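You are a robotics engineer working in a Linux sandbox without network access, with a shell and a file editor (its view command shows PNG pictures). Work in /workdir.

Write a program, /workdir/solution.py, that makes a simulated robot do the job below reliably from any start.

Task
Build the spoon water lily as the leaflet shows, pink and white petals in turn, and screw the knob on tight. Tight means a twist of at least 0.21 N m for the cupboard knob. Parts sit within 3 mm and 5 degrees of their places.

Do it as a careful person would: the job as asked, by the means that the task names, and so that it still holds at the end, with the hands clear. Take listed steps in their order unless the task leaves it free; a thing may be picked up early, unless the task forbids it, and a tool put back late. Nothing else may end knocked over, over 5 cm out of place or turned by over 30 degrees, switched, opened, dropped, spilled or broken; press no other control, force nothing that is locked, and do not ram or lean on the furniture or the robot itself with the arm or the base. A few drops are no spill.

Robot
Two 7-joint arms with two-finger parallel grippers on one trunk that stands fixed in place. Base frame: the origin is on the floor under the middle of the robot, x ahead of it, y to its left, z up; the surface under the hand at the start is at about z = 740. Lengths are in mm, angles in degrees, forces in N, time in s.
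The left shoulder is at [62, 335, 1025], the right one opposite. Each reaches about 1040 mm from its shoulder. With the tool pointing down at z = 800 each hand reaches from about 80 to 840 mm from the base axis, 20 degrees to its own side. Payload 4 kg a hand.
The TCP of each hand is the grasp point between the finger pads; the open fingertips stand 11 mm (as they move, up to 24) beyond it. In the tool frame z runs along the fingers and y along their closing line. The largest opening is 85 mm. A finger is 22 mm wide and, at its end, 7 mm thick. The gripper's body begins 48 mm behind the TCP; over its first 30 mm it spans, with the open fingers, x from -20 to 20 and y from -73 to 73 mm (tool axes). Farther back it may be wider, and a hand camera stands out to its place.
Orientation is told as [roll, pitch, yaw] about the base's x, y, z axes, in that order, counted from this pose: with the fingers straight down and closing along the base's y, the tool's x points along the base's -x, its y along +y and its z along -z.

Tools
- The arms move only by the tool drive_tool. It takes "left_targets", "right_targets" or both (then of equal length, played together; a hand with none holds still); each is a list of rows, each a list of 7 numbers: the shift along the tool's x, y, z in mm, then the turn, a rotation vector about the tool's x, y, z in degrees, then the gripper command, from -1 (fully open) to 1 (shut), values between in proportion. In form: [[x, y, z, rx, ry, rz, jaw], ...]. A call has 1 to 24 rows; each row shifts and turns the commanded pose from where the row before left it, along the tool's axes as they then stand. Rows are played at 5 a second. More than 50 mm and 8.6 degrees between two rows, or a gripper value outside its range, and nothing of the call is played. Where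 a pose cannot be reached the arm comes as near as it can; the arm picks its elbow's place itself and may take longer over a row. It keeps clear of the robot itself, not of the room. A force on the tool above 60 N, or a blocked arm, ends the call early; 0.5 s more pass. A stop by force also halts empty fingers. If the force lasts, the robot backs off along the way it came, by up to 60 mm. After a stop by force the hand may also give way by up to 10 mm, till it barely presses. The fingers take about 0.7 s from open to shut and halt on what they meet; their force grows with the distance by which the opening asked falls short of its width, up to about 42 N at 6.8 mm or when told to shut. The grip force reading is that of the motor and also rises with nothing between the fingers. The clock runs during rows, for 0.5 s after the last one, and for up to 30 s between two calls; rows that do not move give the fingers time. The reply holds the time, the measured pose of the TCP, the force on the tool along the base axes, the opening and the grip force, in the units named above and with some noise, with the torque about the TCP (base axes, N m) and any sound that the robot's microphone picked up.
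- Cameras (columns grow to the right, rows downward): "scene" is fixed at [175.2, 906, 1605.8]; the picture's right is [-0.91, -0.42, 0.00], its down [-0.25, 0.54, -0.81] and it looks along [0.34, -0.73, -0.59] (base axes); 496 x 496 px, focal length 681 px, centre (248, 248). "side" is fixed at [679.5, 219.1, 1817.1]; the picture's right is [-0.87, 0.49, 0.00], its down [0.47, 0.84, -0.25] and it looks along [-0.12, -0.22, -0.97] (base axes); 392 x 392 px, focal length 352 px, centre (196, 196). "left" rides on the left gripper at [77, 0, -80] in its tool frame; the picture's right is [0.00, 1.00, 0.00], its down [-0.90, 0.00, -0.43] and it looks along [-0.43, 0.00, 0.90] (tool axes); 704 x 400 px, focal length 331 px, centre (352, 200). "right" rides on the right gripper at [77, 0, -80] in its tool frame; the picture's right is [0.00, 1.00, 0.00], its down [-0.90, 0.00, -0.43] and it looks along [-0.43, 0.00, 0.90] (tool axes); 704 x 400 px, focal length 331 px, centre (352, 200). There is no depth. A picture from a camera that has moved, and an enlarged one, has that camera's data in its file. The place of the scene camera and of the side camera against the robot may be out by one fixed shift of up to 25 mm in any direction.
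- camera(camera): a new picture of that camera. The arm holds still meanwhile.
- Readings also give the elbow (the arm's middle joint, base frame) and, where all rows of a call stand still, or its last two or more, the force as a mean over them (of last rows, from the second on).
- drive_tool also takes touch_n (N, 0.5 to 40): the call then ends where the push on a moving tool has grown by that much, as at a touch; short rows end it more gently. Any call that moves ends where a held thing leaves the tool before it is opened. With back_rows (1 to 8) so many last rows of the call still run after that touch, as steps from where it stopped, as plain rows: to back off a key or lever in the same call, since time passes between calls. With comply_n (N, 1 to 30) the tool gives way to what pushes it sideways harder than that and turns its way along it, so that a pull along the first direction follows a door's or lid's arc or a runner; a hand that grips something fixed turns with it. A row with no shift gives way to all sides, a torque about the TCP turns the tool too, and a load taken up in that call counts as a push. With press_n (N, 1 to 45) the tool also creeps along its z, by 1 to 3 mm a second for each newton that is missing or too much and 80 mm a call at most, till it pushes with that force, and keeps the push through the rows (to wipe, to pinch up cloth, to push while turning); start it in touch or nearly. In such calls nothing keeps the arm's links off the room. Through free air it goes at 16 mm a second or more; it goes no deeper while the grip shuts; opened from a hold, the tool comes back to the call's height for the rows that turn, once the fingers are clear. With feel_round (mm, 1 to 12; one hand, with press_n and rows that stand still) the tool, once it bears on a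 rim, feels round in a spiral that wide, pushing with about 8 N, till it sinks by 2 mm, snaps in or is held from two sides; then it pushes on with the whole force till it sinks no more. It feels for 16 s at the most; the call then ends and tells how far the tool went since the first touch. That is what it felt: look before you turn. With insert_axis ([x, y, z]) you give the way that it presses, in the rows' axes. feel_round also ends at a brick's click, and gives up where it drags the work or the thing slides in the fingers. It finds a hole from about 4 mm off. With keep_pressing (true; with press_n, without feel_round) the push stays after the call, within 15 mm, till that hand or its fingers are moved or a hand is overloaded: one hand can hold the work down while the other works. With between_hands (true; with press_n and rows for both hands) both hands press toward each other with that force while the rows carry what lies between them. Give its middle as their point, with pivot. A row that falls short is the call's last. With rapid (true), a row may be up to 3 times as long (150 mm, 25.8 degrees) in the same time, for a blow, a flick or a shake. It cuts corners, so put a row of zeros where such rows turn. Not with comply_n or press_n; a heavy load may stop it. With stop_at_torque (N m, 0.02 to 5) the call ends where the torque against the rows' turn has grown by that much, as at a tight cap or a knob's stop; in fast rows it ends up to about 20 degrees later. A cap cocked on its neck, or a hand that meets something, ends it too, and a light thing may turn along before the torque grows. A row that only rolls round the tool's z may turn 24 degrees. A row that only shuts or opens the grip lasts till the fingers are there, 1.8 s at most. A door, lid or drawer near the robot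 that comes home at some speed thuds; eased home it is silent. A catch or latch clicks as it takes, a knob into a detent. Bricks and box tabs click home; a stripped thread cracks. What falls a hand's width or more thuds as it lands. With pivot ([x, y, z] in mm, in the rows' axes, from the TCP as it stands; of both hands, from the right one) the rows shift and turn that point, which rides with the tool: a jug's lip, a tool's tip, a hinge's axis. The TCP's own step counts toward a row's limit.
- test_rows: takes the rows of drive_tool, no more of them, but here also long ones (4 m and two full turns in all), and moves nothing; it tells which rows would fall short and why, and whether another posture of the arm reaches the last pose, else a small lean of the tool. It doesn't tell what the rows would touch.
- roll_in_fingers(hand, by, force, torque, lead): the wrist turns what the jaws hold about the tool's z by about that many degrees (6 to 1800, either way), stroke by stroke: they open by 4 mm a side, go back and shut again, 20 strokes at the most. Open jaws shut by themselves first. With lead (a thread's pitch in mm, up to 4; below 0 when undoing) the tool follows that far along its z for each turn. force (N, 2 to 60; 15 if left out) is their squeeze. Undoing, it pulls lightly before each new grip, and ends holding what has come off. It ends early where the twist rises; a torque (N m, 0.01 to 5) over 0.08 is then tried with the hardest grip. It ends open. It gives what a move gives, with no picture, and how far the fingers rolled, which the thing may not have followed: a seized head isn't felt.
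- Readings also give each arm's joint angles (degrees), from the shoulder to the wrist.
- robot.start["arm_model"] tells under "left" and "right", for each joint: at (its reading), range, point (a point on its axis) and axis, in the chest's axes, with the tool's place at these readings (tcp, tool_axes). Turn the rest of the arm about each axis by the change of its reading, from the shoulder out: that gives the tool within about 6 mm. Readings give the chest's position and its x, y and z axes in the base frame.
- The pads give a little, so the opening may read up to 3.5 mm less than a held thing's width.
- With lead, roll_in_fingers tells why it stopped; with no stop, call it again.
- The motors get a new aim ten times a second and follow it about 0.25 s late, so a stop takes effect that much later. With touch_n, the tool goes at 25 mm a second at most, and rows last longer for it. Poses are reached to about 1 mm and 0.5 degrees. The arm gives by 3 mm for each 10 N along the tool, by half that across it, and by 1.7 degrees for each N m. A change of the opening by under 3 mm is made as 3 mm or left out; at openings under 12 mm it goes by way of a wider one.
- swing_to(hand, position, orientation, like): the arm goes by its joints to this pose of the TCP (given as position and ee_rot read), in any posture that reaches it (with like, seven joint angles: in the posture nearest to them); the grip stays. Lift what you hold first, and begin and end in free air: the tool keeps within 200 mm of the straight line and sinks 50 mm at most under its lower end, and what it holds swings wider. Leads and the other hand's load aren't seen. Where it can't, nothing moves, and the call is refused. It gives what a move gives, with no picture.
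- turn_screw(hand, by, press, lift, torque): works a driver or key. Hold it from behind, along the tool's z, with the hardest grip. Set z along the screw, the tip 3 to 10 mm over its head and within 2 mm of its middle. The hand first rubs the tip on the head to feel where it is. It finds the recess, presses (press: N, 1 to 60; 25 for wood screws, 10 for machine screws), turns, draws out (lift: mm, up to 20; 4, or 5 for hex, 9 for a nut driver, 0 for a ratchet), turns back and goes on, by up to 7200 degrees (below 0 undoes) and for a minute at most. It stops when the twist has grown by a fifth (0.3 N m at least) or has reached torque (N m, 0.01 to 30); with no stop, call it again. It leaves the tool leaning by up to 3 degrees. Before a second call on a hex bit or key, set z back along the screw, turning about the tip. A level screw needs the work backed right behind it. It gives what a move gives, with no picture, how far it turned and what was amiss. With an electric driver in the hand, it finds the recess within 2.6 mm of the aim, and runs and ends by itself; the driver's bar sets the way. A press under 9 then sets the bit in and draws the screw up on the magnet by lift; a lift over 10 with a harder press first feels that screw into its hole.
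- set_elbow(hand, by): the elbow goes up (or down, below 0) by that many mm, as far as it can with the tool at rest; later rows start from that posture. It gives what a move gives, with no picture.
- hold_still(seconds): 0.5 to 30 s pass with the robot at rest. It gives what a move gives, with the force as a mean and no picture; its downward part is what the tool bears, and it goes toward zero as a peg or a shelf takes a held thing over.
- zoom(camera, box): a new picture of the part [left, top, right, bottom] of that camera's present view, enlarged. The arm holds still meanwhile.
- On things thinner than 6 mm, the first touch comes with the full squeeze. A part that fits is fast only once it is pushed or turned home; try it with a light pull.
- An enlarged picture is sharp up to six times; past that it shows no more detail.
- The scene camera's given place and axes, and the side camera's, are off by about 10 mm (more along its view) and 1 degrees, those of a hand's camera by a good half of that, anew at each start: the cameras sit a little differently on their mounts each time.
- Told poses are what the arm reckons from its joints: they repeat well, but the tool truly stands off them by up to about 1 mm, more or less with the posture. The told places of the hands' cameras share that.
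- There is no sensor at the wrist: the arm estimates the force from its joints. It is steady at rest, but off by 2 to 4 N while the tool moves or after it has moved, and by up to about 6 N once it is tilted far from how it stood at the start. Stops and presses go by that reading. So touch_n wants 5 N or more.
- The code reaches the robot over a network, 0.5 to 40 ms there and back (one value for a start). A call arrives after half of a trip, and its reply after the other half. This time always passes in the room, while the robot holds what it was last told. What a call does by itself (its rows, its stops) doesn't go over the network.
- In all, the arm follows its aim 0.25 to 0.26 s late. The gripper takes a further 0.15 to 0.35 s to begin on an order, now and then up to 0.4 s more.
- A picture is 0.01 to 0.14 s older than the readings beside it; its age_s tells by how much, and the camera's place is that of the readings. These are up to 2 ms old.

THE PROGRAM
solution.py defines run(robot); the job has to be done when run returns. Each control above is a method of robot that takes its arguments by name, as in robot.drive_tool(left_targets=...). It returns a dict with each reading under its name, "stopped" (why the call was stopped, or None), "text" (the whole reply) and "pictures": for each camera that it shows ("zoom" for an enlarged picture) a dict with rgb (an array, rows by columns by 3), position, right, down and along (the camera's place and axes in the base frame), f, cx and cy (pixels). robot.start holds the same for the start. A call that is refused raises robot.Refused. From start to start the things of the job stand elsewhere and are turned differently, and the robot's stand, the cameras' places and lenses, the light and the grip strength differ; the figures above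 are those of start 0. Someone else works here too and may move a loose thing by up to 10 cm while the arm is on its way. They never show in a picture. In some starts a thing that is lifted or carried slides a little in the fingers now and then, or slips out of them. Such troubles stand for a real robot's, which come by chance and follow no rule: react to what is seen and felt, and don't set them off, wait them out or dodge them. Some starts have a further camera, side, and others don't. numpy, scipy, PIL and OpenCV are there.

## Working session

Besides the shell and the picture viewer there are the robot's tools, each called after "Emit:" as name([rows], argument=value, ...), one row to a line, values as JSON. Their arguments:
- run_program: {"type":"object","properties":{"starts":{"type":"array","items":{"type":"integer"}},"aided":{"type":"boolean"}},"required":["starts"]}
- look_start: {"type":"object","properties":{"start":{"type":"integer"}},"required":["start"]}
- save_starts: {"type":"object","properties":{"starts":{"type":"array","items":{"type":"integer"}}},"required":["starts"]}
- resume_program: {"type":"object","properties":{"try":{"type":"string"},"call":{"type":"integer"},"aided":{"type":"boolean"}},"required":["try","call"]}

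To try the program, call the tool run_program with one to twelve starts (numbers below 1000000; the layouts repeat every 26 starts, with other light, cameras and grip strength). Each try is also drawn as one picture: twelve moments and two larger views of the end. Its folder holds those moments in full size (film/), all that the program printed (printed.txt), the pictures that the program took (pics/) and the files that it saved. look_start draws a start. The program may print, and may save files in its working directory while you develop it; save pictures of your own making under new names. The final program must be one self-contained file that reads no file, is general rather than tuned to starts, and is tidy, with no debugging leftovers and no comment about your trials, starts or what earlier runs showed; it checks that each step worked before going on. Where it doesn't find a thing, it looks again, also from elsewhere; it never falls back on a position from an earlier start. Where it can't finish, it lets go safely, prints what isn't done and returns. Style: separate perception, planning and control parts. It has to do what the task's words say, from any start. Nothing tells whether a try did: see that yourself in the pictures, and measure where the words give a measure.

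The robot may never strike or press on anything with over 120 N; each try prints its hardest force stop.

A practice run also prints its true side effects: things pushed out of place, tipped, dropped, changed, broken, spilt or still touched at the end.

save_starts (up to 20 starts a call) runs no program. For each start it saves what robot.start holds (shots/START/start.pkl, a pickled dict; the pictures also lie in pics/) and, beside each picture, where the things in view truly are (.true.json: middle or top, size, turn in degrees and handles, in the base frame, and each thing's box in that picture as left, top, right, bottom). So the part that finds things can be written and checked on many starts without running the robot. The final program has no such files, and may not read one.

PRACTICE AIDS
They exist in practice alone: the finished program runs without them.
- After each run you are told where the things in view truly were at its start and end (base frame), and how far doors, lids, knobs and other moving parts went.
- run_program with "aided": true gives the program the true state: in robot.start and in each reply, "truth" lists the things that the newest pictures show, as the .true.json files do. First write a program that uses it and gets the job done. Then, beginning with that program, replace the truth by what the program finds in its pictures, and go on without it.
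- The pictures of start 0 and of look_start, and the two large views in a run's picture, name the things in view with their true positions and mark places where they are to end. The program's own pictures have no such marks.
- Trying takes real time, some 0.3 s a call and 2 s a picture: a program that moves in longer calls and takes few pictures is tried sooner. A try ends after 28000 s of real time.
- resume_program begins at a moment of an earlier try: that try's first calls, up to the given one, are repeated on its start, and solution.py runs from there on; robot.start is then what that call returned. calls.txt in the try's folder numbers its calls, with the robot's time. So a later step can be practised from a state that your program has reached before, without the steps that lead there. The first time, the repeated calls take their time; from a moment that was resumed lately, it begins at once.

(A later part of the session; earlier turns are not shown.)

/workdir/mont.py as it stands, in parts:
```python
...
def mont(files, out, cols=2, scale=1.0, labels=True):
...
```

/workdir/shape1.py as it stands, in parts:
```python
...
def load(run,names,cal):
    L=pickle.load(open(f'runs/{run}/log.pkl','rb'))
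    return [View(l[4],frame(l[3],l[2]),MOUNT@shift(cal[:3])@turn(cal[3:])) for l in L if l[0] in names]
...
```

```bash
cd /workdir && cat src/c_fit.py src/e_arm.py src/g_hand.py
```

```text
# ======================================================================================
# Perception: pictures, and solids fitted to their edges
# ======================================================================================

TONES = np.array([[1 / 3, 1, 0.5], [1 / 3, -1, 0.5], [1 / 3, 0, -1]], np.float32)  # light, red, yellow


class View:
    """A picture of a hand camera, with the tool's pose and the things in front of the lens."""

    def __init__(self, picture, tool, mount, blockers=()):
        self.rgb = picture["rgb"]
        self.focal = float(picture["f"])
        self.centre = np.array([picture["cx"], picture["cy"]]) - 0.5
        self.size = np.array(self.rgb.shape[1::-1])
        self.tool, self.mount, self.blockers = tool, mount, list(blockers)
        self.smooth = cv2.GaussianBlur(self.rgb.astype(np.float32), (0, 0), 0.9) + 12.0

    @property
    def camera(self):
        return self.tool @ self.mount

    @property
    def eye(self):
        return self.camera[:3, 3]

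    def project(self, points):
        local = place(inverse(self.camera), points)
        return local[..., :2] / np.maximum(local[..., 2:], 1.0) * self.focal + self.centre

    def rays(self, pixels):
        flat = (np.asarray(pixels, float) - self.centre) / self.focal
        return np.concatenate([flat, np.ones_like(flat[..., :1])], -1) @ self.camera[:3, :3].T

    def at_height(self, pixels, z):
        rays = self.rays(pixels)
        return self.eye + rays * (z - self.eye[2]) / np.minimum(rays[..., 2:], -1e-3)

    def scale_at(self, point):
        """Pixels per mm."""
        return self.focal / max((point - self.eye) @ self.camera[:3, 2], 1.0)

    def shows(self, points, others=(), border=3, grow=1.0):
        """Whether each point is in the picture, with neither the fingers nor others before it."""
        pixels = self.project(points)
        seen = ((pixels > border) & (pixels < self.size - 1 - border)).all(-1)
        for solid, pose in [*self.blockers, *others]:
            back = inverse(pose)
            if seen.any():
                seen[seen] = ~solid.hides(place(back, points[seen]), place(back, self.eye), grow)
        return seen

    def sample(self, pixels):
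        pixels = pixels.astype(np.float32)
        return cv2.remap(self.smooth, pixels[..., 0], pixels[..., 1], cv2.INTER_LINEAR,
                         borderMode=cv2.BORDER_REPLICATE)


def edge_strength(tags, slopes):
    """How much a change of (brightness, redness, yellowness), going outward, suits each tag."""
    light, red, yellow = slopes.transpose(2, 0, 1)
    plain = np.sqrt(light ** 2 + 2 * red ** 2 + 2 * yellow ** 2)
    suited = {
        "hole": 0.6 * light,
        "pink": 0.7 * yellow - 1.3 * red,
        "purple": 0.8 * yellow - 0.4 * red,
        "white": np.maximum(1.6 * yellow - 0.5 * light, -light),
        "green": red,
        "orange": -0.8 * red - 0.6 * yellow,
        "yellow": -yellow,
        "wood": np.maximum(-2.5 * red - 1.5 * yellow, 0.5 * plain),
        "black": 0.5 * light + yellow,
    }
    strength = plain
    for tag in set(tags) & set(suited):
        strength = np.where((tags == tag)[:, None], np.maximum(suited[tag], 0), strength)
    return strength


class Edges:
    """A solid's visible edge points in one view, and the picture's edges found across each."""

    CHOICES = 4

    def __init__(self, view, solid, pose, reach, others=(), spacing=1.5):
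        local, direction, outward, tags = solid.visible_edges(place(inverse(pose), view.eye), spacing)
        seen = view.shows(place(pose, local), others)
        self.view, self.local, self.tags = view, local[seen], tags[seen]
        self.scale = view.scale_at(place(pose, solid.middle))
        self.pixels = view.project(place(pose, self.local))
        run = view.project(place(pose, self.local + 0.1 * direction[seen])) - self.pixels
        self.normals = unit(run[:, ::-1] * [1, -1])
        out = view.project(place(pose, self.local + 0.1 * outward[seen])) - self.pixels
        self.normals *= np.where((out * self.normals).sum(1) < 0, -1, 1)[:, None]
        self.offsets = self.weights = np.zeros((0, self.CHOICES))
        if len(self.local):
            self.search(int(np.clip(reach * self.scale, 4, 70)))

    def search(self, reach):
        steps = np.arange(-reach - 2, reach + 3)
        lines = self.pixels[:, None] + steps[None, :, None] * self.normals[:, None]
        beside = self.normals[:, None, ::-1] * [1, -1]
        profile = sum(self.view.sample(lines + k * beside) for k in (-1.5, 0, 1.5)) / 3
        level = cv2.blur(profile, (13, 1), borderType=cv2.BORDER_REPLICATE)[:, 1:-1]
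        strength = edge_strength(self.tags, (profile[:, 2:] - profile[:, :-2]) / (2 * level) @ TONES)
        before, here, after = strength[:, :-2], strength[:, 1:-1], strength[:, 2:]
        peaks = np.where((here > before) & (here >= after), here, 0)
        exact = steps[2:-2] + 0.5 * (before - after) / np.minimum(before - 2 * here + after, -1e-9)
        best = np.argsort(-peaks, axis=1)[:, :self.CHOICES]
        power = np.take_along_axis(peaks, best, 1) ** 2
        self.offsets = np.where(power > 0, np.take_along_axis(exact, best, 1), 0) / self.scale
        self.weights = power / (power + 0.03 ** 2) * np.sqrt(power / (power.max(1, keepdims=True) + 1e-9))

    def travel(self, pose):
        """How far each point has moved across its edge, in mm, if the solid has this pose."""
        return ((self.view.project(place(pose, self.local)) - self.pixels) * self.normals).sum(1) / self.scale

    def pull(self, travel, blur):
        """For each point the gap to the edge that it most likely belongs to, and the trust in it."""
        gaps = self.offsets - travel[:, None]
        odds = self.weights * np.exp(-0.5 * (gaps / max(blur, 0.7 / self.scale)) ** 2)
        total = odds.sum(1)
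        return (odds * gaps).sum(1) / (total + 1e-9), total / (total + 0.15)


@dataclass
class Fit:
    pose: np.ndarray
    score: float                # share of the visible edge points that lie on an edge
    count: int
    shares: dict                # that share for each tag


def nudged(pose, pivot, step):
    """The pose shifted by step[:3] and turned by step[3:] about a point of it, in its own axes."""
    return pose @ shift(pivot + step[:3]) @ turn(step[3:]) @ shift(-pivot)


def fit_solid(solid, pose, views, slack, blurs=(3.0, 1.5, 0.7, 0.3), others=(), spacing=1.5):
    """Moves a solid onto the edges in the views. Slack is the doubt about the first pose:
    three shifts and three turns in the solid's own axes."""
    step, probes = np.zeros(6), np.eye(6) * 0.01
    stiffness = np.diag(1 / np.square(slack))
    for blur in blurs:
        now = nudged(pose, solid.middle, step)
        edges = [Edges(view, solid, now, 3 * blur + 0.5, others, spacing) for view in views]
        slopes = np.vstack([np.stack([e.travel(nudged(pose, solid.middle, step + probe)) / 0.01
                                      for probe in probes], 1) for e in edges])
        for _ in range(5):
            now = nudged(pose, solid.middle, step)
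            gaps, trust = np.hstack([e.pull(e.travel(now), blur) for e in edges])
            weighted = slopes.T * trust / (2 * blur) ** 2
            step = step + np.linalg.solve(weighted @ slopes + stiffness, weighted @ gaps - stiffness @ step)
    pose = nudged(pose, solid.middle, step)
    trust = np.hstack([e.pull(e.travel(pose), blurs[-1])[1] for e in edges])
    tags = np.hstack([e.tags for e in edges])
    shares = {tag: float(trust[tags == tag].mean()) for tag in set(tags)}
    return Fit(pose, float(trust.sum() / (len(trust) + 5)), len(trust), shares)


# ======================================================================================
# Planning: the arms' postures
# ======================================================================================

class Arm:
    """The kinematics of one arm, for many postures at once."""

    ELBOW_TWISTS = (0.0, -15.0, 15.0, -30.0, 30.0, -50.0, 50.0)
    MARGINS = np.array([8.0, 8.0, 8.0, 5.0, 8.0, 4.0, 5.0])
    LEAST_ELBOW_BEND, LEAST_WRIST_BEND = 20.0, 12.0

    def __init__(self, start, hand):
        model = start["arm_model"][hand]
        chest = frame(np.array(start["chest axes"]).T, start["chest position"])
        self.points, self.axes = place(chest, model["point"]), unit(np.array(model["axis"]) @ chest[:3, :3].T)
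        self.tool = chest @ frame(np.array(model["tool_axes"]).T, model["tcp"])
        tool, points, axes, _ = self.forward(-np.array([model["at"]]))
        self.tool, self.points, self.axes = tool[0], points[0], axes[0]
        self.low, self.high = np.array(model["range"]).T + [self.MARGINS, -self.MARGINS]
        self.low[3], self.low[5] = self.LEAST_ELBOW_BEND, self.LEAST_WRIST_BEND
        self.shoulder = self.points[1]
        self.wrist = place(inverse(self.tool), self.points[5])
        self.links = np.linalg.norm(self.points[[3, 5]] - self.points[[1, 3]], axis=1)

    def forward(self, postures, joints=7):
        """Tool poses, the joints' points and axes, and the turn that the first joints make."""
        moved = np.tile(np.eye(4), (len(postures), 1, 1))
        points, axes = [], []
        for point, axis, angles in list(zip(self.points, self.axes, np.radians(postures).T))[:joints]:
            points.append(moved[:, :3, :3] @ point + moved[:, :3, 3])
            axes.append(moved[:, :3, :3] @ axis)
            cross = np.cross(np.eye(3), axis)
            angles = angles[:, None, None]
            moved[:, :3, :3] = moved[:, :3, :3] @ (np.eye(3) + np.sin(angles) * cross
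                                                   + (1 - np.cos(angles)) * cross @ cross)
            moved[:, :3, 3] = points[-1] - moved[:, :3, :3] @ point
        return moved @ self.tool, np.stack(points, 1), np.stack(axes, 1), moved

    def solve(self, poses, twists):
        """Elbow-up postures for the poses with the third joint given; NaN where there is none."""
        wrists = poses[:, :3, :3] @ self.wrist + poses[:, :3, 3]
        reach = wrists - self.shoulder
        upper, fore = self.links
        bend = np.arccos(np.clip(((reach ** 2).sum(1) - upper ** 2 - fore ** 2) / (2 * upper * fore), -1, 0.98))
        lean = (np.arctan2(np.hypot(reach[:, 0], reach[:, 1]), reach[:, 2])
                - np.arctan2(fore * np.sin(bend), upper + fore * np.cos(bend)))
        signs = np.sign(self.axes[:, 2])
        postures = np.zeros((len(poses), 7))
        postures[:, [0, 1, 3]] = np.degrees([signs[0] * np.arctan2(reach[:, 1], reach[:, 0]), lean, bend]).T
        postures[:, 2] = twists
        for _ in range(7):
            _, points, axes, moved = self.forward(postures, 4)
            wrist = moved[:, :3, :3] @ self.points[5] + moved[:, :3, 3]
            slopes = np.cross(axes, wrist[:, None] - points)[:, [0, 1, 3]]
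            steps = np.linalg.solve(slopes @ slopes.transpose(0, 2, 1) + 25 * np.eye(3),
                                    slopes @ (wrists - wrist)[..., None])[..., 0]
            postures[:, [0, 1, 3]] += np.degrees(np.clip(steps, -0.4, 0.4))
        rest = moved[:, :3, :3].transpose(0, 2, 1) @ poses[:, :3, :3] @ self.tool[:3, :3].T
        postures[:, 4] = signs[4] * np.degrees(np.arctan2(rest[:, 1, 2], rest[:, 0, 2]))
        postures[:, 5] = np.degrees(np.arccos(np.clip(rest[:, 2, 2], -1, 1)))
        postures[:, 6] = signs[6] * np.degrees(np.arctan2(rest[:, 2, 1], -rest[:, 2, 0]))
        good = (np.linalg.norm(wrists - wrist, axis=1) < 1) & (self.room(postures) > 0).all(1)
        return np.where(good[:, None], postures, np.nan)

    def room(self, postures):
        return np.minimum(postures - self.low, self.high - postures)

    def postures_along(self, paths):
        """For each short path of tool poses, the easiest postures that follow it, and their strain."""
        paths = np.array(paths)
        count, length, twists = len(paths), paths.shape[1], len(self.ELBOW_TWISTS)
        found = self.solve(np.repeat(paths, twists, axis=0).reshape(-1, 4, 4),
                           np.tile(np.repeat(self.ELBOW_TWISTS, length), count)).reshape(count, twists, length, 7)
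        strain = (np.maximum(1 - self.room(found) / 15, 0) ** 2).sum(3).max(2) + np.abs(found[:, :, 0, 2]) / 50
        jumps = np.abs(np.diff(found, axis=2)).max((2, 3), initial=0)
        strain = np.where(jumps < 60, np.nan_to_num(strain, nan=np.inf), np.inf)
        best = strain.argmin(1)
        return found[np.arange(count), best], strain[np.arange(count), best]


# ======================================================================================
# Control: one hand's moves, grip and camera
# ======================================================================================

class Hand:
    """One arm of the robot, as it last reported itself."""

    def __init__(self, robot, name, readings):
        self.robot, self.name, self.readings = robot, name, readings
        self.arm = Arm(robot.start, name)
        self.mount, self.calibrated = CAMERA_MOUNT, False
        self.jaw = 1 - 2 * min(self.opening / WIDEST, 1)
        self.lens = robot.start["pictures"][name]

    def reading(self, what):
        return self.readings[f"{self.name}_{what}"]

    @property
    def pose(self):
        return pose_from_reading(self.reading("position"), self.reading("ee_rot"))

    @property
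    def posture(self):
        return np.array(self.reading("joint angles"))

    @property
    def opening(self):
        return float(self.reading("width"))

    @property
    def force(self):
        return np.array(self.reading("force"))

    def call(self, control, **arguments):
        reply = getattr(self.robot, control)(**arguments)
        self.readings.update(reply)
        return reply

    def play(self, rows, **options):
        """Plays rows of six numbers with the present grip; returns why they were stopped, if so."""
        rows = [[*map(float, row), self.jaw] for row in rows]
        for first in range(0, len(rows), 24):
            reply = self.call("drive_tool", **{f"{self.name}_targets": rows[first:first + 24]}, **options)
            if reply["stopped"]:
                return reply["stopped"]
        return None

    def line(self, target, pace=30.0, still=0, **options):
        """Moves the tool straight to a pose, by at most pace mm a row, then rests some rows."""
        way = inverse(self.pose) @ target
        count = int(max(np.linalg.norm(way[:3, 3]) / pace, np.linalg.norm(rotation_vector(way)) / 7)) + 1
        stations = [blend(np.eye(4), way, k / count) for k in range(count + 1)]
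        steps = [inverse(a) @ b for a, b in zip(stations, stations[1:])]
        return self.play([[*step[:3, 3], *rotation_vector(step)] for step in steps] + [[0] * 6] * still, **options)

    def settle(self, target, point=(0, 0, 0), tolerance=0.4):
        """Corrects the tool's pose till a point that rides on it is where the target puts it."""
        for _ in range(5):
            miss = np.linalg.norm(place(self.pose, point) - place(target, point))
            if miss < tolerance and np.linalg.norm(rotation_vector(inverse(self.pose) @ target)) < 0.6:
                break
            self.line(blend(self.pose, target, 1.0 if miss > 2 else 0.75), pace=10, still=2)

    def swing(self, target, posture):
        position, orientation = reading_from_pose(target)
        return self.call("swing_to", hand=self.name, position=position, orientation=orientation,
                         like=posture.tolist())["stopped"]

    def rest(self, seconds=0.5):
        self.call("hold_still", seconds=seconds)

    def grip(self, opening):
        self.jaw = float(np.clip(1 - 2 * opening / WIDEST, -1, 1))
        self.play([[0] * 6])

    def view_from(self, picture):
        return View(picture, self.pose, self.mount, [(fingers_solid(round(self.opening)), self.pose)])

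    def look(self, points=None, margin=6.0):
        """A picture of the hand's camera, enlarged on the given points with a margin in mm."""
        whole = self.view_from(self.lens)
        if points is not None:
            pixels = np.clip(whole.project(points), 0, whole.size)
            span = np.ptp(pixels, axis=0) + 2 * margin * whole.scale_at(np.mean(points, axis=0))
            size = whole.size * max((span / whole.size).max(), 1 / 6)
            if size[0] < 0.9 * whole.size[0]:
                first = np.clip((pixels.min(0) + pixels.max(0) - size) / 2, 0, whole.size - size)
                box = [*first.tolist(), *(first + size).tolist()]
                return self.view_from(self.robot.zoom(camera=self.name, box=box)["pictures"]["zoom"])
        return self.view_from(self.robot.camera(camera=self.name)["pictures"][self.name])
```

```bash
cd /workdir && for f in dev.py exb.py ex5lib.py ex9.py ex13.py m6.py truth.py mont.py; do echo "### $f"; cat $f; done; ls runs
```

```text
### dev.py
import glob,pickle
from mont import mont
exec(''.join(open(f).read() for f in sorted(glob.glob('/workdir/src/*.py'))))
np.set_printoptions(precision=2,suppress=True,linewidth=170)
def draw(view,solid,pose,col=(0,255,0),img=None,sp=1.0):
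    img=view.rgb[:,:,::-1].copy() if img is None else img
    l,d,o,t=solid.visible_edges(place(inverse(pose),view.eye),sp); P=place(pose,l)
    for u in view.project(P[view.shows(P)]): cv2.circle(img,(int(u[0]*16),int(u[1]*16)),8,col,-1,cv2.LINE_AA,4)
    return img
def start(s): return pickle.load(open(f'/workdir/shots/{s}/start.pkl','rb'))
### exb.py

import pickle, time
np.set_printoptions(precision=2,suppress=True,linewidth=170)
CAL={'right':[-3.43,-3.82,-4.2,-0.16,0.6,-0.19],'left':[-6.9,1.24,-5.06,0.44,-0.5,-0.34]}
LOG=[]
def hands(robot):
    if 'arm_model' not in robot.start or 'left' not in robot.start.get('pictures',{}):
        s0=pickle.load(open('/workdir/shots/0/start.pkl','rb')); print('resume keys',[k for k in robot.start if 'left' not in k and 'right' not in k])
        for k in s0: robot.start.setdefault(k,s0[k])
        robot.start['pictures']=s0['pictures']
    rd=dict(robot.start); H={n:Hand(robot,n,rd) for n in('left','right')}
    for n,h in H.items(): c=np.array(CAL[n]); h.mount=CAMERA_MOUNT@shift(c[:3])@turn(c[3:]); h.calibrated=True
    return H
def st(h,tag,stop=None): print(f"{tag:10s} t={h.readings['time_s']} p={h.pose[:3,3]} F={h.force} w={h.opening} g={h.reading('grip_force')}",stop or '',{k:v for k,v in h.readings.items() if 'sound' in k}); [h.readings.pop(k) for k in list(h.readings) if 'sound' in k]
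def goto(h,path,high=900):
    top=shift(0,0,max(0,high-path[0][2,3]))@path[0]
    q,s=h.arm.postures_along([[top]+list(path)]); assert np.isfinite(s[0]),'no posture'
    if h.pose[2,3]<high-5: h.line(shift(0,0,high-h.pose[2,3])@h.pose)
    q0,q1=h.posture,q[0,0]; T0=h.pose
    n=int(max(np.abs(q1-q0).max()/7,np.linalg.norm(top[:3,3]-T0[:3,3])/35))+1
    while True:
        P=h.arm.forward(q0+np.linspace(0,1,n+1)[:,None]*(q1-q0))[0]
        P=[blend(T0@inverse(P[0]),top@inverse(P[-1]),k/n)@p for k,p in enumerate(P)]
        steps=[inverse(a)@b for a,b in zip(P,P[1:])]; rows=np.array([[*s[:3,3],*rotation_vector(s)] for s in steps])
        if np.linalg.norm(rows[:,:3],axis=1).max()<45 and np.linalg.norm(rows[:,3:],axis=1).max()<8.3: break
        n+=1
    stop=h.play(rows)
    h.line(path[0],still=2)
def best(h,paths):
    q,s=h.arm.postures_along(paths); print('strain',s); return int(np.argmin(s))
def see(h,kind,pose,slack,tag='',others=(),blurs=(2,1,.5,.3)):
    S=SHAPES[kind]; v=h.look(place(pose,S.points)); f=fit_solid(S,pose,[v],slack,blurs,others)
    d=inverse(pose)@f.pose; print('see',kind,tag,'moved',d[:3,3],rotation_vector(d),'at',f.pose[:3,3],'tilt %.1f score %.2f'%(tilt_of(f.pose),f.score),f.count)
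    LOG.append((tag,kind,{'rgb':v.rgb,'f':v.focal,'cx':v.centre[0]+.5,'cy':v.centre[1]+.5},v.tool,v.mount,h.opening,f.pose)); return f.pose
def scene_zoom(robot,pt,size,cam='scene'):
    p=pickle.load(open('/workdir/shots/0/start.pkl','rb'))['pictures'][cam]; d=np.array(pt)-p['position']; z=d@p['along']; u=p['cx']+p['f']*d@p['right']/z; v=p['cy']+p['f']*d@p['down']/z; s=p['f']*size/z/2
    robot.zoom(camera=cam,box=[u-s,v-s,u+s,v+s])
def save(): pickle.dump(LOG,open('log.pkl','wb'))
### ex5lib.py
def spoon_at(c,yaw,tilt,kind):
    mid=[39.6,0,20] if 'tea' not in kind else [28.6,0,17.5]
    return shift(*c)@turn(Z,yaw)@turn(Y,tilt)@shift(-np.array(mid))
def spoon_grasp(S,along,past,pitch,side):
    tip=place(S.stem,[along,0,0])
    return shift(tip)@turn(Y,pitch)@turn(Z,180 if side=='B' else 0)@TOOL_DOWN@shift(0,0,past-fingertip(S.width))
def do_spoon(robot,h,kind,sp,hub,hubkind,slots,sides,pitch,along=11,past=3,press=15):
    S=SHAPES[kind]; HB=SHAPES[hubkind]
    C=[(k,s) for k in slots for s in sides]
    def paths(k,s):
        g=spoon_grasp(S,along,past,pitch,s); return [sp@g@shift(0,0,-40),sp@g],[hub@HB.slots[k]@shift(0,0,z)@g for z in(30,-18)]
    s1=h.arm.postures_along([paths(*c)[0] for c in C])[1]; s2=h.arm.postures_along([paths(*c)[1] for c in C])[1]
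    k,side=C[int(np.argmin(s1+s2))]; print('-----',kind,'slot',k,side,(s1+s2).min()); g=spoon_grasp(S,along,past,pitch,side)
    h.grip(24); goto(h,paths(k,side)[0])
    sp=see(h,kind,sp,[3,3,1,1,2,4],'pre')
    h.line(sp@g@shift(0,0,-12)); h.settle(sp@g@shift(0,0,-12)); sp=see(h,kind,sp,[1,1,1,1,2,2],'near'); st(h,'down',h.line(sp@g,touch_n=8))
    h.grip(0); st(h,'grip'); h.line(shift(0,0,40)@h.pose,still=2); st(h,'lifted')
    held=inverse(h.pose)@see(h,kind,h.pose@inverse(g),[2,1,2,3,4,2],'held')
    goto(h,[hub@HB.slots[k]@shift(0,0,z)@inverse(held) for z in(30,-18)])
    hub=see(h,hubkind,hub,[2,2,1,.3,.3,3],'hub',[(S,h.pose@held)])
    held=inverse(h.pose)@see(h,kind,h.pose@held,[1,1,1,2,2,2],'held2')
    slot=hub@HB.slots[k]; T=slot@shift(0,0,2.5)@inverse(held); h.line(T); h.settle(T,held[:3,3]); st(h,'over')
    def depth(tag): d=inverse(slot)@h.pose@held; print(tag,'tip',d[:3,3],rotation_vector(d))
    depth('over'); see(h,hubkind,hub,[2,2,1,.3,.3,3],'over',[(S,h.pose@held)])
    st(h,'in',h.line(slot@shift(0,0,-22)@inverse(held),pace=2,touch_n=7)); depth('touch')
    ax=(h.pose[:3,:3].T@-Z).tolist()
    st(h,'press',h.play([[0]*6]*8,press_n=press,insert_axis=ax)); depth('press'); print(h.readings['text'][-300:])
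    see(h,kind,h.pose@held,[2,1,2,3,4,2],'pressed')
    h.grip(16); st(h,'open'); h.line(shift(0,0,40)@h.pose,still=2)
    d=inverse(slot)@see(h,kind,slot@shift(0,0,-15),[2,2,4,3,4,3],'placed'); print('placed',d[:3,3],rotation_vector(d))
    hub=see(h,hubkind,hub,[2,2,1,.3,.3,3],'after',[(S,slot@d)])
    return hub,k
### ex9.py
def ring_part(robot,R,kind,pose,grip_z,width,stand,rod_z,end_z,yaws=range(0,360,30),lean=0,step=30,first=0):
    G=[turn(Z,a)@shift(0,0,grip_z)@turn(Y,lean)@shift(0,0,fingertip(width))@TOOL_DOWN for a in np.arange(first,360,step)]
    k=best(R,[[pose@g@shift(0,0,-50),pose@g] for g in G]); g=G[k]
    R.grip(width+12); goto(R,[pose@g@shift(0,0,-50),pose@g])
    pose=see(R,kind,pose,[5,5,1,.3,.3,3],'pre',blurs=(4,2,1,.5,.3))
    R.line(pose@g@shift(0,0,-12)); R.settle(pose@g@shift(0,0,-12)); st(R,'down',R.line(pose@g,touch_n=8))
    R.grip(0); st(R,'grip'); R.line(shift(0,0,40)@R.pose,still=2); st(R,'lifted')
    held=inverse(R.pose)@see(R,kind,R.pose@inverse(g),[3,3,3,4,4,3],'held')
    A=[stand@turn(Z,a) for a in yaws]; k=best(R,[[a@shift(0,0,z)@inverse(held) for z in(135,end_z)] for a in A]); a=A[k]
    goto(R,[a@shift(0,0,z)@inverse(held) for z in(135,end_z)],920)
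    held=inverse(R.pose)@see(R,kind,R.pose@held,[3,3,3,4,4,3],'held')
    T=a@shift(0,0,114)@inverse(held); R.line(T); R.settle(T,held[:3,3]); st(R,'over')
    st(R,'in',R.line(a@shift(0,0,end_z)@inverse(held),touch_n=7,pace=3)); print(kind,'z',(inverse(stand)@R.pose@held)[:3,3])
    return a,held
def run(robot):
    H=hands(robot); R=H['right']; L=H['left']; R.jaw=1
    try:
        stand=shift(654.3,-133.3,740); small=shift(654.2,-133.4,796.8)@turn(Z,149.2)
        a,held=ring_part(robot,R,'disc',shift(807,-509,740),7,52,stand,114,80,lean=-20)
        R.grip(60); R.line(R.pose@shift(0,0,-50),still=2)
        see(R,'disc',a@shift(0,0,89),[3,3,8,2,2,3],'placed',blurs=(4,2,1,.5,.3))
        a,held=ring_part(robot,R,'knob',shift(538.3,-196.4,740)@turn(Z,18.9),10,30,stand,114,90,step=45,first=22.5)
        print(R.readings['text'][:60])
    finally: save()
### ex13.py
def camera_pose(eye,target,top):
    along=unit(np.array(target,float)-eye); right=unit(np.cross(-np.array(top,float),along))
    return frame(np.c_[right,np.cross(along,right),along],eye)
def pic(p): return {k:p[k] for k in('rgb','f','cx','cy')}
def station(robot,h,eye,target):
    side=1 if h.name=='left' else -1
    T=camera_pose(eye,target,side*Y)@inverse(CAMERA_MOUNT)
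    goto(h,[T],0); robot_pic=robot.camera(camera=h.name)['pictures'][h.name]
    tiles=[pic(robot.zoom(camera=h.name,box=[704*i/3,400*j/3,704*(i+1)/3,400*(j+1)/3])['pictures']['zoom']) for j in range(3) for i in range(3)]
    LOG.append(('station',h.name,pic(robot_pic),h.pose,h.opening,tiles,h.posture))
def run(robot):
    H=hands(robot); R=H['right']; L=H['left']
    try:
        for h in(L,R):
            h.mount=CAMERA_MOUNT; h.grip(60); h.rest(); t=fingertip(60)
            v=h.look(place(h.pose,corners([-11,11],[-37,37],[t-38,t])),12); LOG.append(('fingers',h.name,{'rgb':v.rgb,'f':v.focal,'cx':v.centre[0]+.5,'cy':v.centre[1]+.5},h.pose,h.opening)); h.grip(85)
        station(robot,L,[520,480,1150],[600,530,740])
        for y,dy in((-400,-70),(-220,-20),(-30,0)): station(robot,R,[520,y,1150],[600,y+dy,740])
        goto(R,[shift(330,-430,1020)@turn(Z,-90)@TOOL_DOWN],0)
        for y,dy in((290,20),(100,0)): station(robot,L,[520,y,1150],[600,y+dy,740])
    finally: save()
### m6.py
from m2 import *
P=pickle.load(open('v/P2.pkl','rb'))
FV={n:[(View(l[2],np.eye(4),l[4]),l[5]) for l in LG if l[0]=='fingers' and l[1]==n] for n in('left','right')}
def pads(P,w,tip):
    pcs=[];mk=[]; h=P['ph']; a=tip-P['pl']; b=tip-P['pc']
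    for s in(-1,1):
        y0,y1,y2=s*(w/2+P['pi']),s*(w/2+P['ps']),s*(w/2+P['po'])
        mk.append(Mark(np.array([[h,y1,a],[h,y2,a],[h,y2,b],[h,y1,b]])[::s],'plain',X))
        mk.append(Mark(np.array([[h,y0,a],[h,y0,b],[P['px'],y0,tip-P['pz']],[-P['px'],y0,tip-P['pz']],[-h,y0,b],[-h,y0,a]])[::s],'plain',-s*Y))
        pcs.append(Convex(corners([-h+.3,h-.3],[y0+s*.3,y2-s*.3],[a+.3,b-.3])))
    return Solid(pcs,mk)
def item(n,i):
    def f(P):
        v,w=FV[n][i]; return V_(P,[v],n[0]),pads(P,w,fingertip(w)+P[f'tip{i}']),np.eye(4)
    return f
P.update(ph=11,pi=0,ps=1.3,po=6.8,pl=37.8,pc=4.5,px=5,pz=.5,**{f'{k}{i}':0 for i in range(5) for k in('tip','w','tl')})
I=[item('right',i) for i in range(4)]; fr=['ph','pi','ps','po','pl','pc','px','pz']
Q=solve(I,P,fr,(1,.6,.3,.2,.12))
Q=solve(I,Q,fr+[f'r{i}' for i in range(6)]+['tip0','tip1','tip2'],(.3,.2,.12),prior={f'r{i}':(.3,.05)[i>2] for i in range(6)})
ims=[]
for f in I[:1]+I[2:]: V,s,T=f(Q); ims+=[draw(v,s,T,sp=1.5) for v in V]
for n in('right','left'):
  for idx in([0,1,2,3],[0],[1],[2],[3],[1,3]):
    print(n,idx,end=' '); R=solve([item(n,i) for i in idx],Q,[f'{n[0]}{i}' for i in range(6)],(1,.6,.3,.2,.12,.1))
V,s,T=item('left',1)(R); ims+=[draw(v,s,T,sp=1.5) for v in V]
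mont(ims,'v/a.png',2,1)
### truth.py
import json,glob
def truth(s):
    T={}
    for f in glob.glob(f'/workdir/shots/{s}/pics/*.true.json'):
        for t in json.load(open(f))['things']:
            T[(t['name'],tuple(t['centre']))]=t
    return sorted(T.values(),key=lambda t:t['name'])
if __name__=='__main__':
    for s in range(26):
        print('start',s)
        for t in truth(s): print('   ',t['name'],t['centre'],t['size'],t['yaw'],t['tilt'],{k:v for k,v in t.items() if k not in('name','centre','size','yaw','tilt','box','foot_top_z')})
### mont.py
import sys, cv2, numpy as np
def mont(files, out, cols=2, scale=1.0, labels=True):
    ims=[cv2.imread(f) if isinstance(f,str) else f for f in files]
    h=max(i.shape[0] for i in ims); w=max(i.shape[1] for i in ims)
    rows=(len(ims)+cols-1)//cols
    M=np.zeros((rows*h,cols*w,3),np.uint8)
    for k,i in enumerate(ims):
        r,c=divmod(k,cols); M[r*h:r*h+i.shape[0],c*w:c*w+i.shape[1]]=i
        if labels and isinstance(files[k],str):
            cv2.putText(M,'/'.join(files[k].split('/')[-3::2]),(c*w+4,r*h+14),0,0.45,(0,255,255),1)
    if scale!=1: M=cv2.resize(M,None,fx=scale,fy=scale,interpolation=cv2.INTER_AREA if scale<1 else cv2.INTER_CUBIC)
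    cv2.imwrite(out,M)
if __name__=='__main__':
    mont(sys.argv[4:],sys.argv[1],int(sys.argv[2]),float(sys.argv[3]))
002_start1
004_start0
005_start0
006_start0
007_start0
008_start0
009_start0
010_start0
011_start0
012_start0
013_start0
014_start0
015_start0
016_start0
017_start0
018_start0
019_start0
020_start0
021_start0
021_start11
021_start2
021_start21
021_start4
021_start9
```

```bash
cd /workdir && head -c 7000 v/truth.txt; ls v | head -50
```

```text
start 0
    large hub [503.0, -536.0, 756.0] [76.0, 76.0, 32.0] 174.0 0 {}
    lily stand [654.0, -133.0, 795.0] [120.0, 120.0, 111.0] -77.0 0 {}
    small hub [479.0, -406.0, 761.0] [56.0, 56.0, 43.0] -51.0 0 {}
    soup spoon [414.0, 233.0, 743.0] [82.0, 38.0, 40.0] -74.0 23 {}
    soup spoon [589.0, 327.0, 743.0] [82.0, 38.0, 40.0] -172.0 23 {}
    soup spoon [501.0, -61.0, 743.0] [82.0, 38.0, 40.0] -147.0 23 {}
    soup spoon [524.0, 128.0, 743.0] [82.0, 38.0, 40.0] -85.0 23 {}
    soup spoon [662.0, 211.0, 763.0] [82.0, 38.0, 40.0] -110.0 14 {}
    soup spoon [759.0, 260.0, 743.0] [82.0, 38.0, 40.0] 110.0 23 {}
    soup spoon [822.0, 147.0, 743.0] [82.0, 38.0, 40.0] 163.0 23 {}
    soup spoon [736.0, 2.0, 743.0] [82.0, 38.0, 40.0] 116.0 24 {}
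    tart tin [396.0, -260.0, 748.0] [113.0, 113.0, 16.0] -119.0 0 {}
    teaspoon [729.0, -423.0, 760.0] [60.0, 28.0, 35.0] -156.0 1 {}
    teaspoon [721.0, -294.0, 760.0] [60.0, 28.0, 35.0] -86.0 1 {}
    teaspoon [868.0, -415.0, 742.0] [60.0, 28.0, 35.0] 50.0 28 {}
    teaspoon [768.0, -370.0, 742.0] [60.0, 28.0, 35.0] 12.0 30 {}
start 1
    large hub [381.0, -159.0, 756.0] [76.0, 76.0, 32.0] 94.0 0 {}
    lily stand [668.0, -66.0, 795.0] [120.0, 120.0, 111.0] 82.0 0 {}
    small hub [558.0, -384.0, 761.0] [56.0, 56.0, 43.0] -110.0 0 {}
    soup spoon [442.0, 81.0, 743.0] [82.0, 38.0, 40.0] -51.0 23 {}
    soup spoon [460.0, 168.0, 743.0] [82.0, 38.0, 40.0] -156.0 23 {}
    soup spoon [508.0, -35.0, 743.0] [82.0, 38.0, 40.0] 177.0 23 {}
    soup spoon [634.0, 187.0, 763.0] [82.0, 38.0, 40.0] -167.0 14 {}
    soup spoon [696.0, 311.0, 743.0] [82.0, 38.0, 40.0] 75.0 23 {}
    soup spoon [884.0, 260.0, 743.0] [82.0, 38.0, 40.0] -152.0 23 {}
    soup spoon [650.0, 456.0, 743.0] [82.0, 38.0, 40.0] -166.0 24 {}
    soup spoon [712.0, 57.0, 743.0] [82.0, 38.0, 40.0] 130.0 24 {}
    tart tin [544.0, -219.0, 748.0] [113.0, 113.0, 16.0] -93.0 0 {}
    teaspoon [656.0, -166.0, 742.0] [60.0, 28.0, 35.0] -58.0 30 {}
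    teaspoon [568.0, -456.0, 742.0] [60.0, 28.0, 35.0] -175.0 28 {}
    teaspoon [769.0, -410.0, 742.0] [60.0, 28.0, 35.0] -166.0 28 {}
    teaspoon [337.0, -342.0, 742.0] [60.0, 28.0, 35.0] 70.0 28 {}
start 2
    large hub [697.0, -465.0, 756.0] [76.0, 76.0, 32.0] 25.0 0 {}
    lily stand [659.0, -71.0, 795.0] [120.0, 120.0, 111.0] -118.0 0 {}
    small hub [551.0, -419.0, 761.0] [56.0, 56.0, 43.0] 43.0 0 {}
    soup spoon [605.0, 354.0, 743.0] [82.0, 38.0, 40.0] -7.0 23 {}
    soup spoon [781.0, 222.0, 743.0] [82.0, 38.0, 40.0] -26.0 23 {}
    soup spoon [698.0, 305.0, 743.0] [82.0, 38.0, 40.0] -89.0 23 {}
    soup spoon [693.0, 61.0, 743.0] [82.0, 38.0, 40.0] 68.0 23 {}
    soup spoon [833.0, 288.0, 743.0] [82.0, 38.0, 40.0] 61.0 23 {}
    soup spoon [344.0, 362.0, 743.0] [82.0, 38.0, 40.0] -61.0 23 {}
    soup spoon [648.0, 181.0, 767.0] [82.0, 38.0, 40.0] -8.0 4 {}
    soup spoon [461.0, 92.0, 743.0] [82.0, 38.0, 40.0] -148.0 23 {}
    tart tin [523.0, -287.0, 748.0] [113.0, 113.0, 16.0] -90.0 0 {}
    teaspoon [369.0, 17.0, 742.0] [60.0, 28.0, 35.0] -82.0 28 {}
    teaspoon [479.0, -132.0, 742.0] [60.0, 28.0, 35.0] 132.0 28 {}
    teaspoon [710.0, -213.0, 760.0] [60.0, 28.0, 35.0] -106.0 1 {}
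    teaspoon [926.0, -342.0, 742.0] [60.0, 28.0, 35.0] -126.0 28 {}
start 3
    large hub [481.0, -502.0, 756.0] [76.0, 76.0, 32.0] 8.0 0 {}
    lily stand [387.0, 89.0, 795.0] [120.0, 120.0, 111.0] -146.0 0 {}
    small hub [694.0, -457.0, 761.0] [56.0, 56.0, 43.0] 68.0 0 {}
    soup spoon [397.0, 357.0, 743.0] [82.0, 38.0, 40.0] -73.0 24 {}
    soup spoon [715.0, 1.0, 743.0] [82.0, 38.0, 40.0] 177.0 23 {}
    soup spoon [446.0, 227.0, 743.0] [82.0, 38.0, 40.0] 5.0 23 {}
    soup spoon [774.0, 233.0, 743.0] [82.0, 38.0, 40.0] 66.0 23 {}
    soup spoon [660.0, 295.0, 761.0] [82.0, 38.0, 40.0] -101.0 1 {}
    soup spoon [682.0, 205.0, 767.0] [82.0, 38.0, 40.0] 0.0 4 {}
    soup spoon [557.0, 247.0, 743.0] [82.0, 38.0, 40.0] -81.0 23 {}
    soup spoon [653.0, -102.0, 743.0] [82.0, 38.0, 40.0] -51.0 23 {}
    tart tin [452.0, -273.0, 748.0] [113.0, 113.0, 16.0] -110.0 0 {}
    teaspoon [565.0, -146.0, 742.0] [60.0, 28.0, 35.0] -98.0 28 {}
    teaspoon [669.0, -365.0, 760.0] [60.0, 28.0, 35.0] 131.0 3 {}
    teaspoon [290.0, -311.0, 742.0] [60.0, 28.0, 35.0] -45.0 28 {}
    teaspoon [635.0, -443.0, 742.0] [60.0, 28.0, 35.0] -171.0 30 {}
start 4
    large hub [503.0, -469.0, 756.0] [76.0, 76.0, 32.0] -171.0 0 {}
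    lily stand [579.0, -7.0, 795.0] [120.0, 120.0, 111.0] 80.0 0 {}
    small hub [749.0, -467.0, 761.0] [56.0, 56.0, 43.0] -134.0 0 {}
    soup spoon [605.0, 303.0, 767.0] [82.0, 38.0, 40.0] 173.0 4 {}
    soup spoon [377.0, 258.0, 743.0] [82.0, 38.0, 40.0] 48.0 23 {}
    soup spoon [402.0, -43.0, 743.0] [82.0, 38.0, 40.0] -137.0 23 {}
    soup spoon [569.0, 190.0, 743.0] [82.0, 38.0, 40.0] 64.0 24 {}
    soup spoon [767.0, 318.0, 743.0] [82.0, 38.0, 40.0] 13.0 23 {}
    soup spoon [526.0, 100.0, 743.0] [82.0, 38.0, 40.0] 174.0 23 {}
    soup spoon [795.0, 258.0, 743.0] [82.0, 38.0, 40.0] -37.0 23 {}
    soup spoon [622.0, 441.0, 743.0] [82.0, 38.0, 40.0] -126.0 23 {}
    tart tin [447.0, -316.0, 748.0] [113.0, 113.0, 16.0] 88.0 0 {}
    teaspoon [584.0, -336.0, 750.0] [60.0, 28.0, 35.0] -77.0 167 {}
    teaspoon [708.0, -11.0, 742.0] [60.0, 28.0, 35.0] 94.0 30 {}
    teaspoon [520.0, -179.0, 742.0] [60.0, 28.0, 35.0] -12.0 28 {}
    teaspoon [665.0, -158.0, 742.0] [60.0, 28.0, 35.0] -47.0 28 {}
start 5
    large hub [507.0, -406.0, 756.0] [76.0, 76.0, 32.0] -160.0 0 {}
    lily stand [675.0, 0.0, 795.0] [120.0, 120.0, 111.0] -90.0 0 {}
    small hub [715.0, -449.0, 761.0] [56.0, 56.0, 43.0] 133.0 0 {}
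    soup spoon [836.0, 322.0, 743.0] [82.0, 38.0, 40.0] 16.0 23 {}
    soup spoon [563.0, 308.0, 743.0] [82.0, 38.0, 40.0] -18.0 23 {}
    soup spoon [488.0, 72.0, 743.0] [82.0, 38.0, 40.0] -82.0 23 {}
    soup spoon [552.0, 139.0, 743.0] [82.0, 38.0, 40.0] -167.0 23 {}
    soup spoon [713.0, 517.0, 743.0] [82.0, 38.0, 40.0] -129.0 23 {}
    soup spoon [454.0, 279.0, 743.0] [82.0, 38.0, 40.0] -45.0 23 {}
    soup spoon [793.0, 213.0, 743.0] [82.0, 38.0, 40.0] -150.0 23 {}
    soup spoon [730.0, 121.0, 743.0] [82.0, 38.0, 40.0] -4.0 23 {}
    tart tin [582.0, -219.0, 748.0] [113.0, 113.0, 16.0] -90.0 0 {}
    teaspoon [581.0, 65.0, 742.0] [60.0, 28.0, 35.0] -118.0 28 {}
    teaspoon [445.0, -181.0, 742.0] [60.0, 28.0, 35.0] -139.0 28 {}
    teaspoon [757.0, 15.0, 742.0] [60.0, 28.0, 35.0] -29.0 29 {}
    teaspoon [785.0, -303.0, 760.0] [60.0, 28.0, 35.0] -127.0 1 {}
start 6
    large hub [401.0, -381.0, 756.0] [76.0, 76.0, 32.0] 82.0 0 {}
    lily stand [622.0, 75.0, 795.0] [120.0, 120.0, 111.0] -106.0 0 {}
    small hub [606.0, -447.0, 761.0] [56.0, 56.0, 43.0] -10.0 0 {}
    soup spoon [400.0, 213.0, 743.0] [82.0, 38.0, 40.0] 65.0 23 {}
    soup spoon [549.0, 337.0, 743.0] [82.0, 38.0, 40.0] -129.0 23 {}
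    soup spoon [777.0, 358.0, 743.0] [82.0, 38.0, 40.0] -133.0 23 {}
    soup spoon [563.0, 505.0, 743.0] [82.0, 38.0, 40.0]P.pkl
P2.pkl
a.png
b.png
c.png
soup.png
soup.txt
tea.png
tea.txt
truth.txt
```

```bash
cd /workdir && cat > s1.py <<'E'
from dev import *
import sys
s=int(sys.argv[1])
LG=pickle.load(open(f'runs/021_start{s}/log.pkl','rb'))
ims=[l[2]['rgb'][:,:,::-1].copy() for l in LG if l[0]=='station']
mont(ims,'v/a.png',2,1)
for l in LG:
    if l[0]=='station': print(l[1],l[3][:3,3],l[6],l[5][0]['rgb'].shape,l[5][0]['f'],l[2]['f'])
E
python s1.py 0
```

```text
left [ 541.   458.  1043.5] [ 41.6  25.4  54.1  94.2  12.4  56.1 -91.7] (400, 704, 3) 993.4 331.2
right [ 541.2 -383.3 1041.8] [  49.3   27.9   51.    91.7   15.9   62.6 -103.3] (400, 704, 3) 993.4 331.2
right [ 540.2 -190.  1044.7] [  59.1   34.2   45.3   75.6    6.9   78.6 -113.3] (400, 704, 3) 993.4 331.2
right [ 540.6    5.8 1047.7] [  58.9   51.4   39.7   37.3   -2.9  103.  -123.3] (400, 704, 3) 993.4 331.2
left [ 540.7  259.8 1045.3] [  57.4   30.5   50.3   83.3    7.3   71.9 -107.1] (400, 704, 3) 993.4 331.2
left [ 540.2   64.7 1047.3] [  61.3   43.9   44.6   55.5   -1.8   92.2 -117.9] (400, 704, 3) 993.4 331.2
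```

View /workdir/v/a.png

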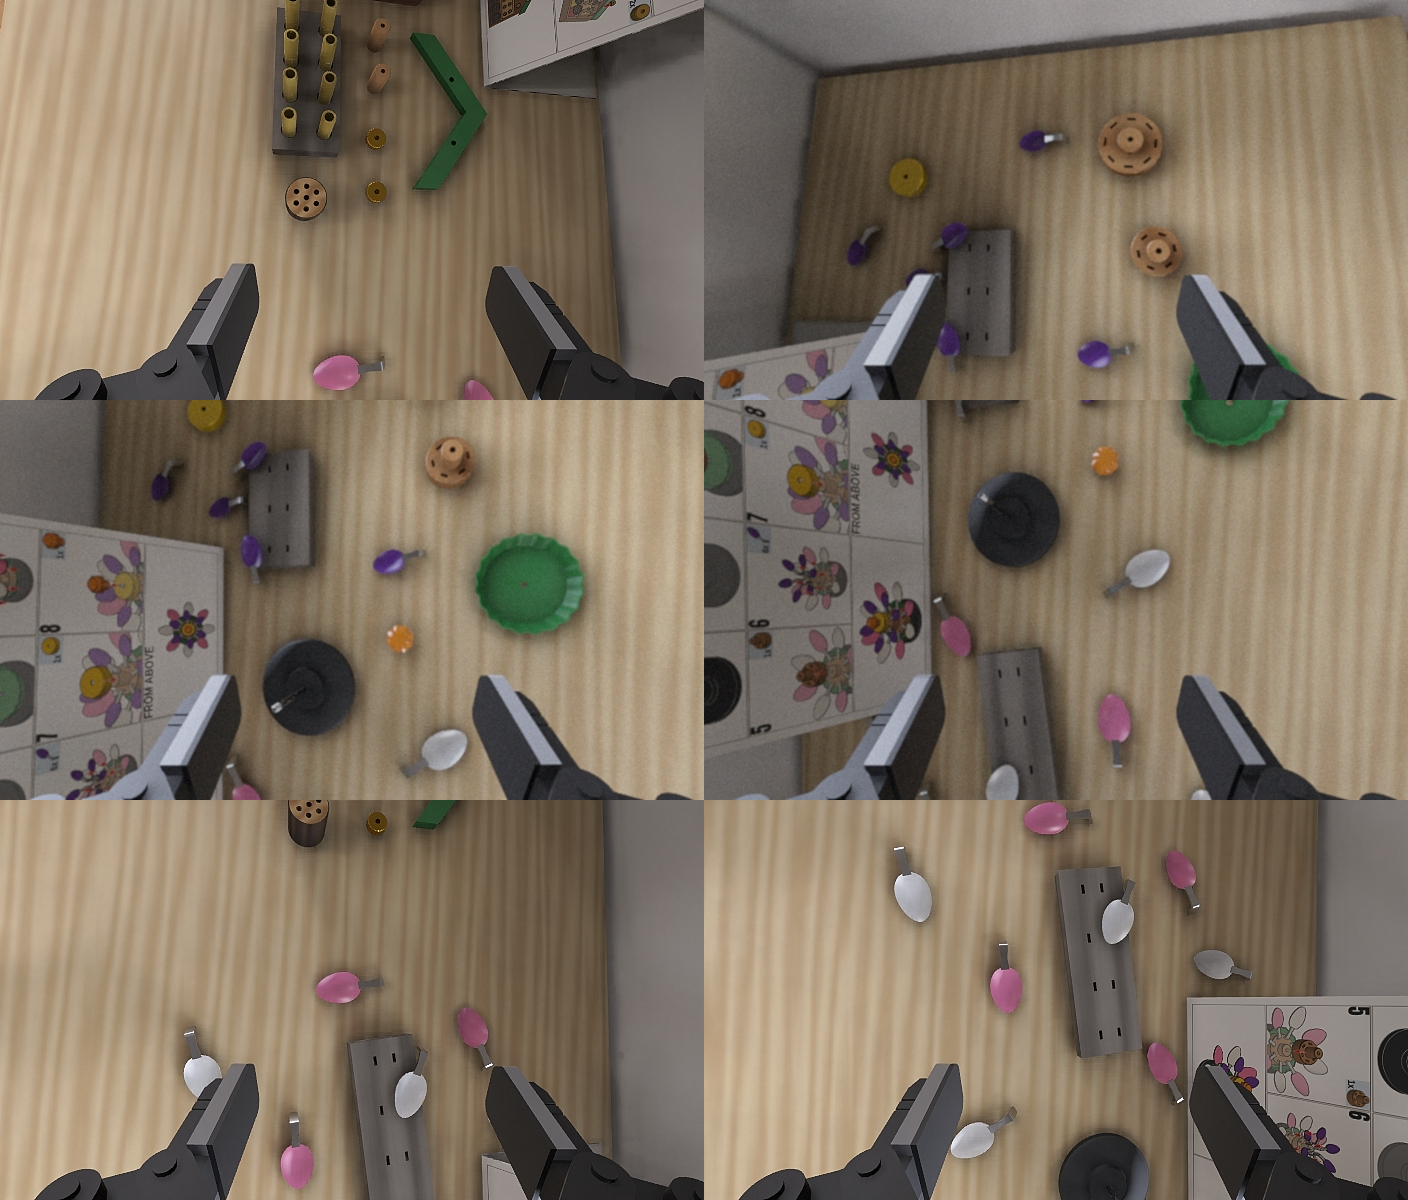

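```bash
cd /workdir && python s1.py 4 >/dev/null; cp v/a.png v/b.png; python s1.py 2 > /dev/null
```

```text
(no output)
```

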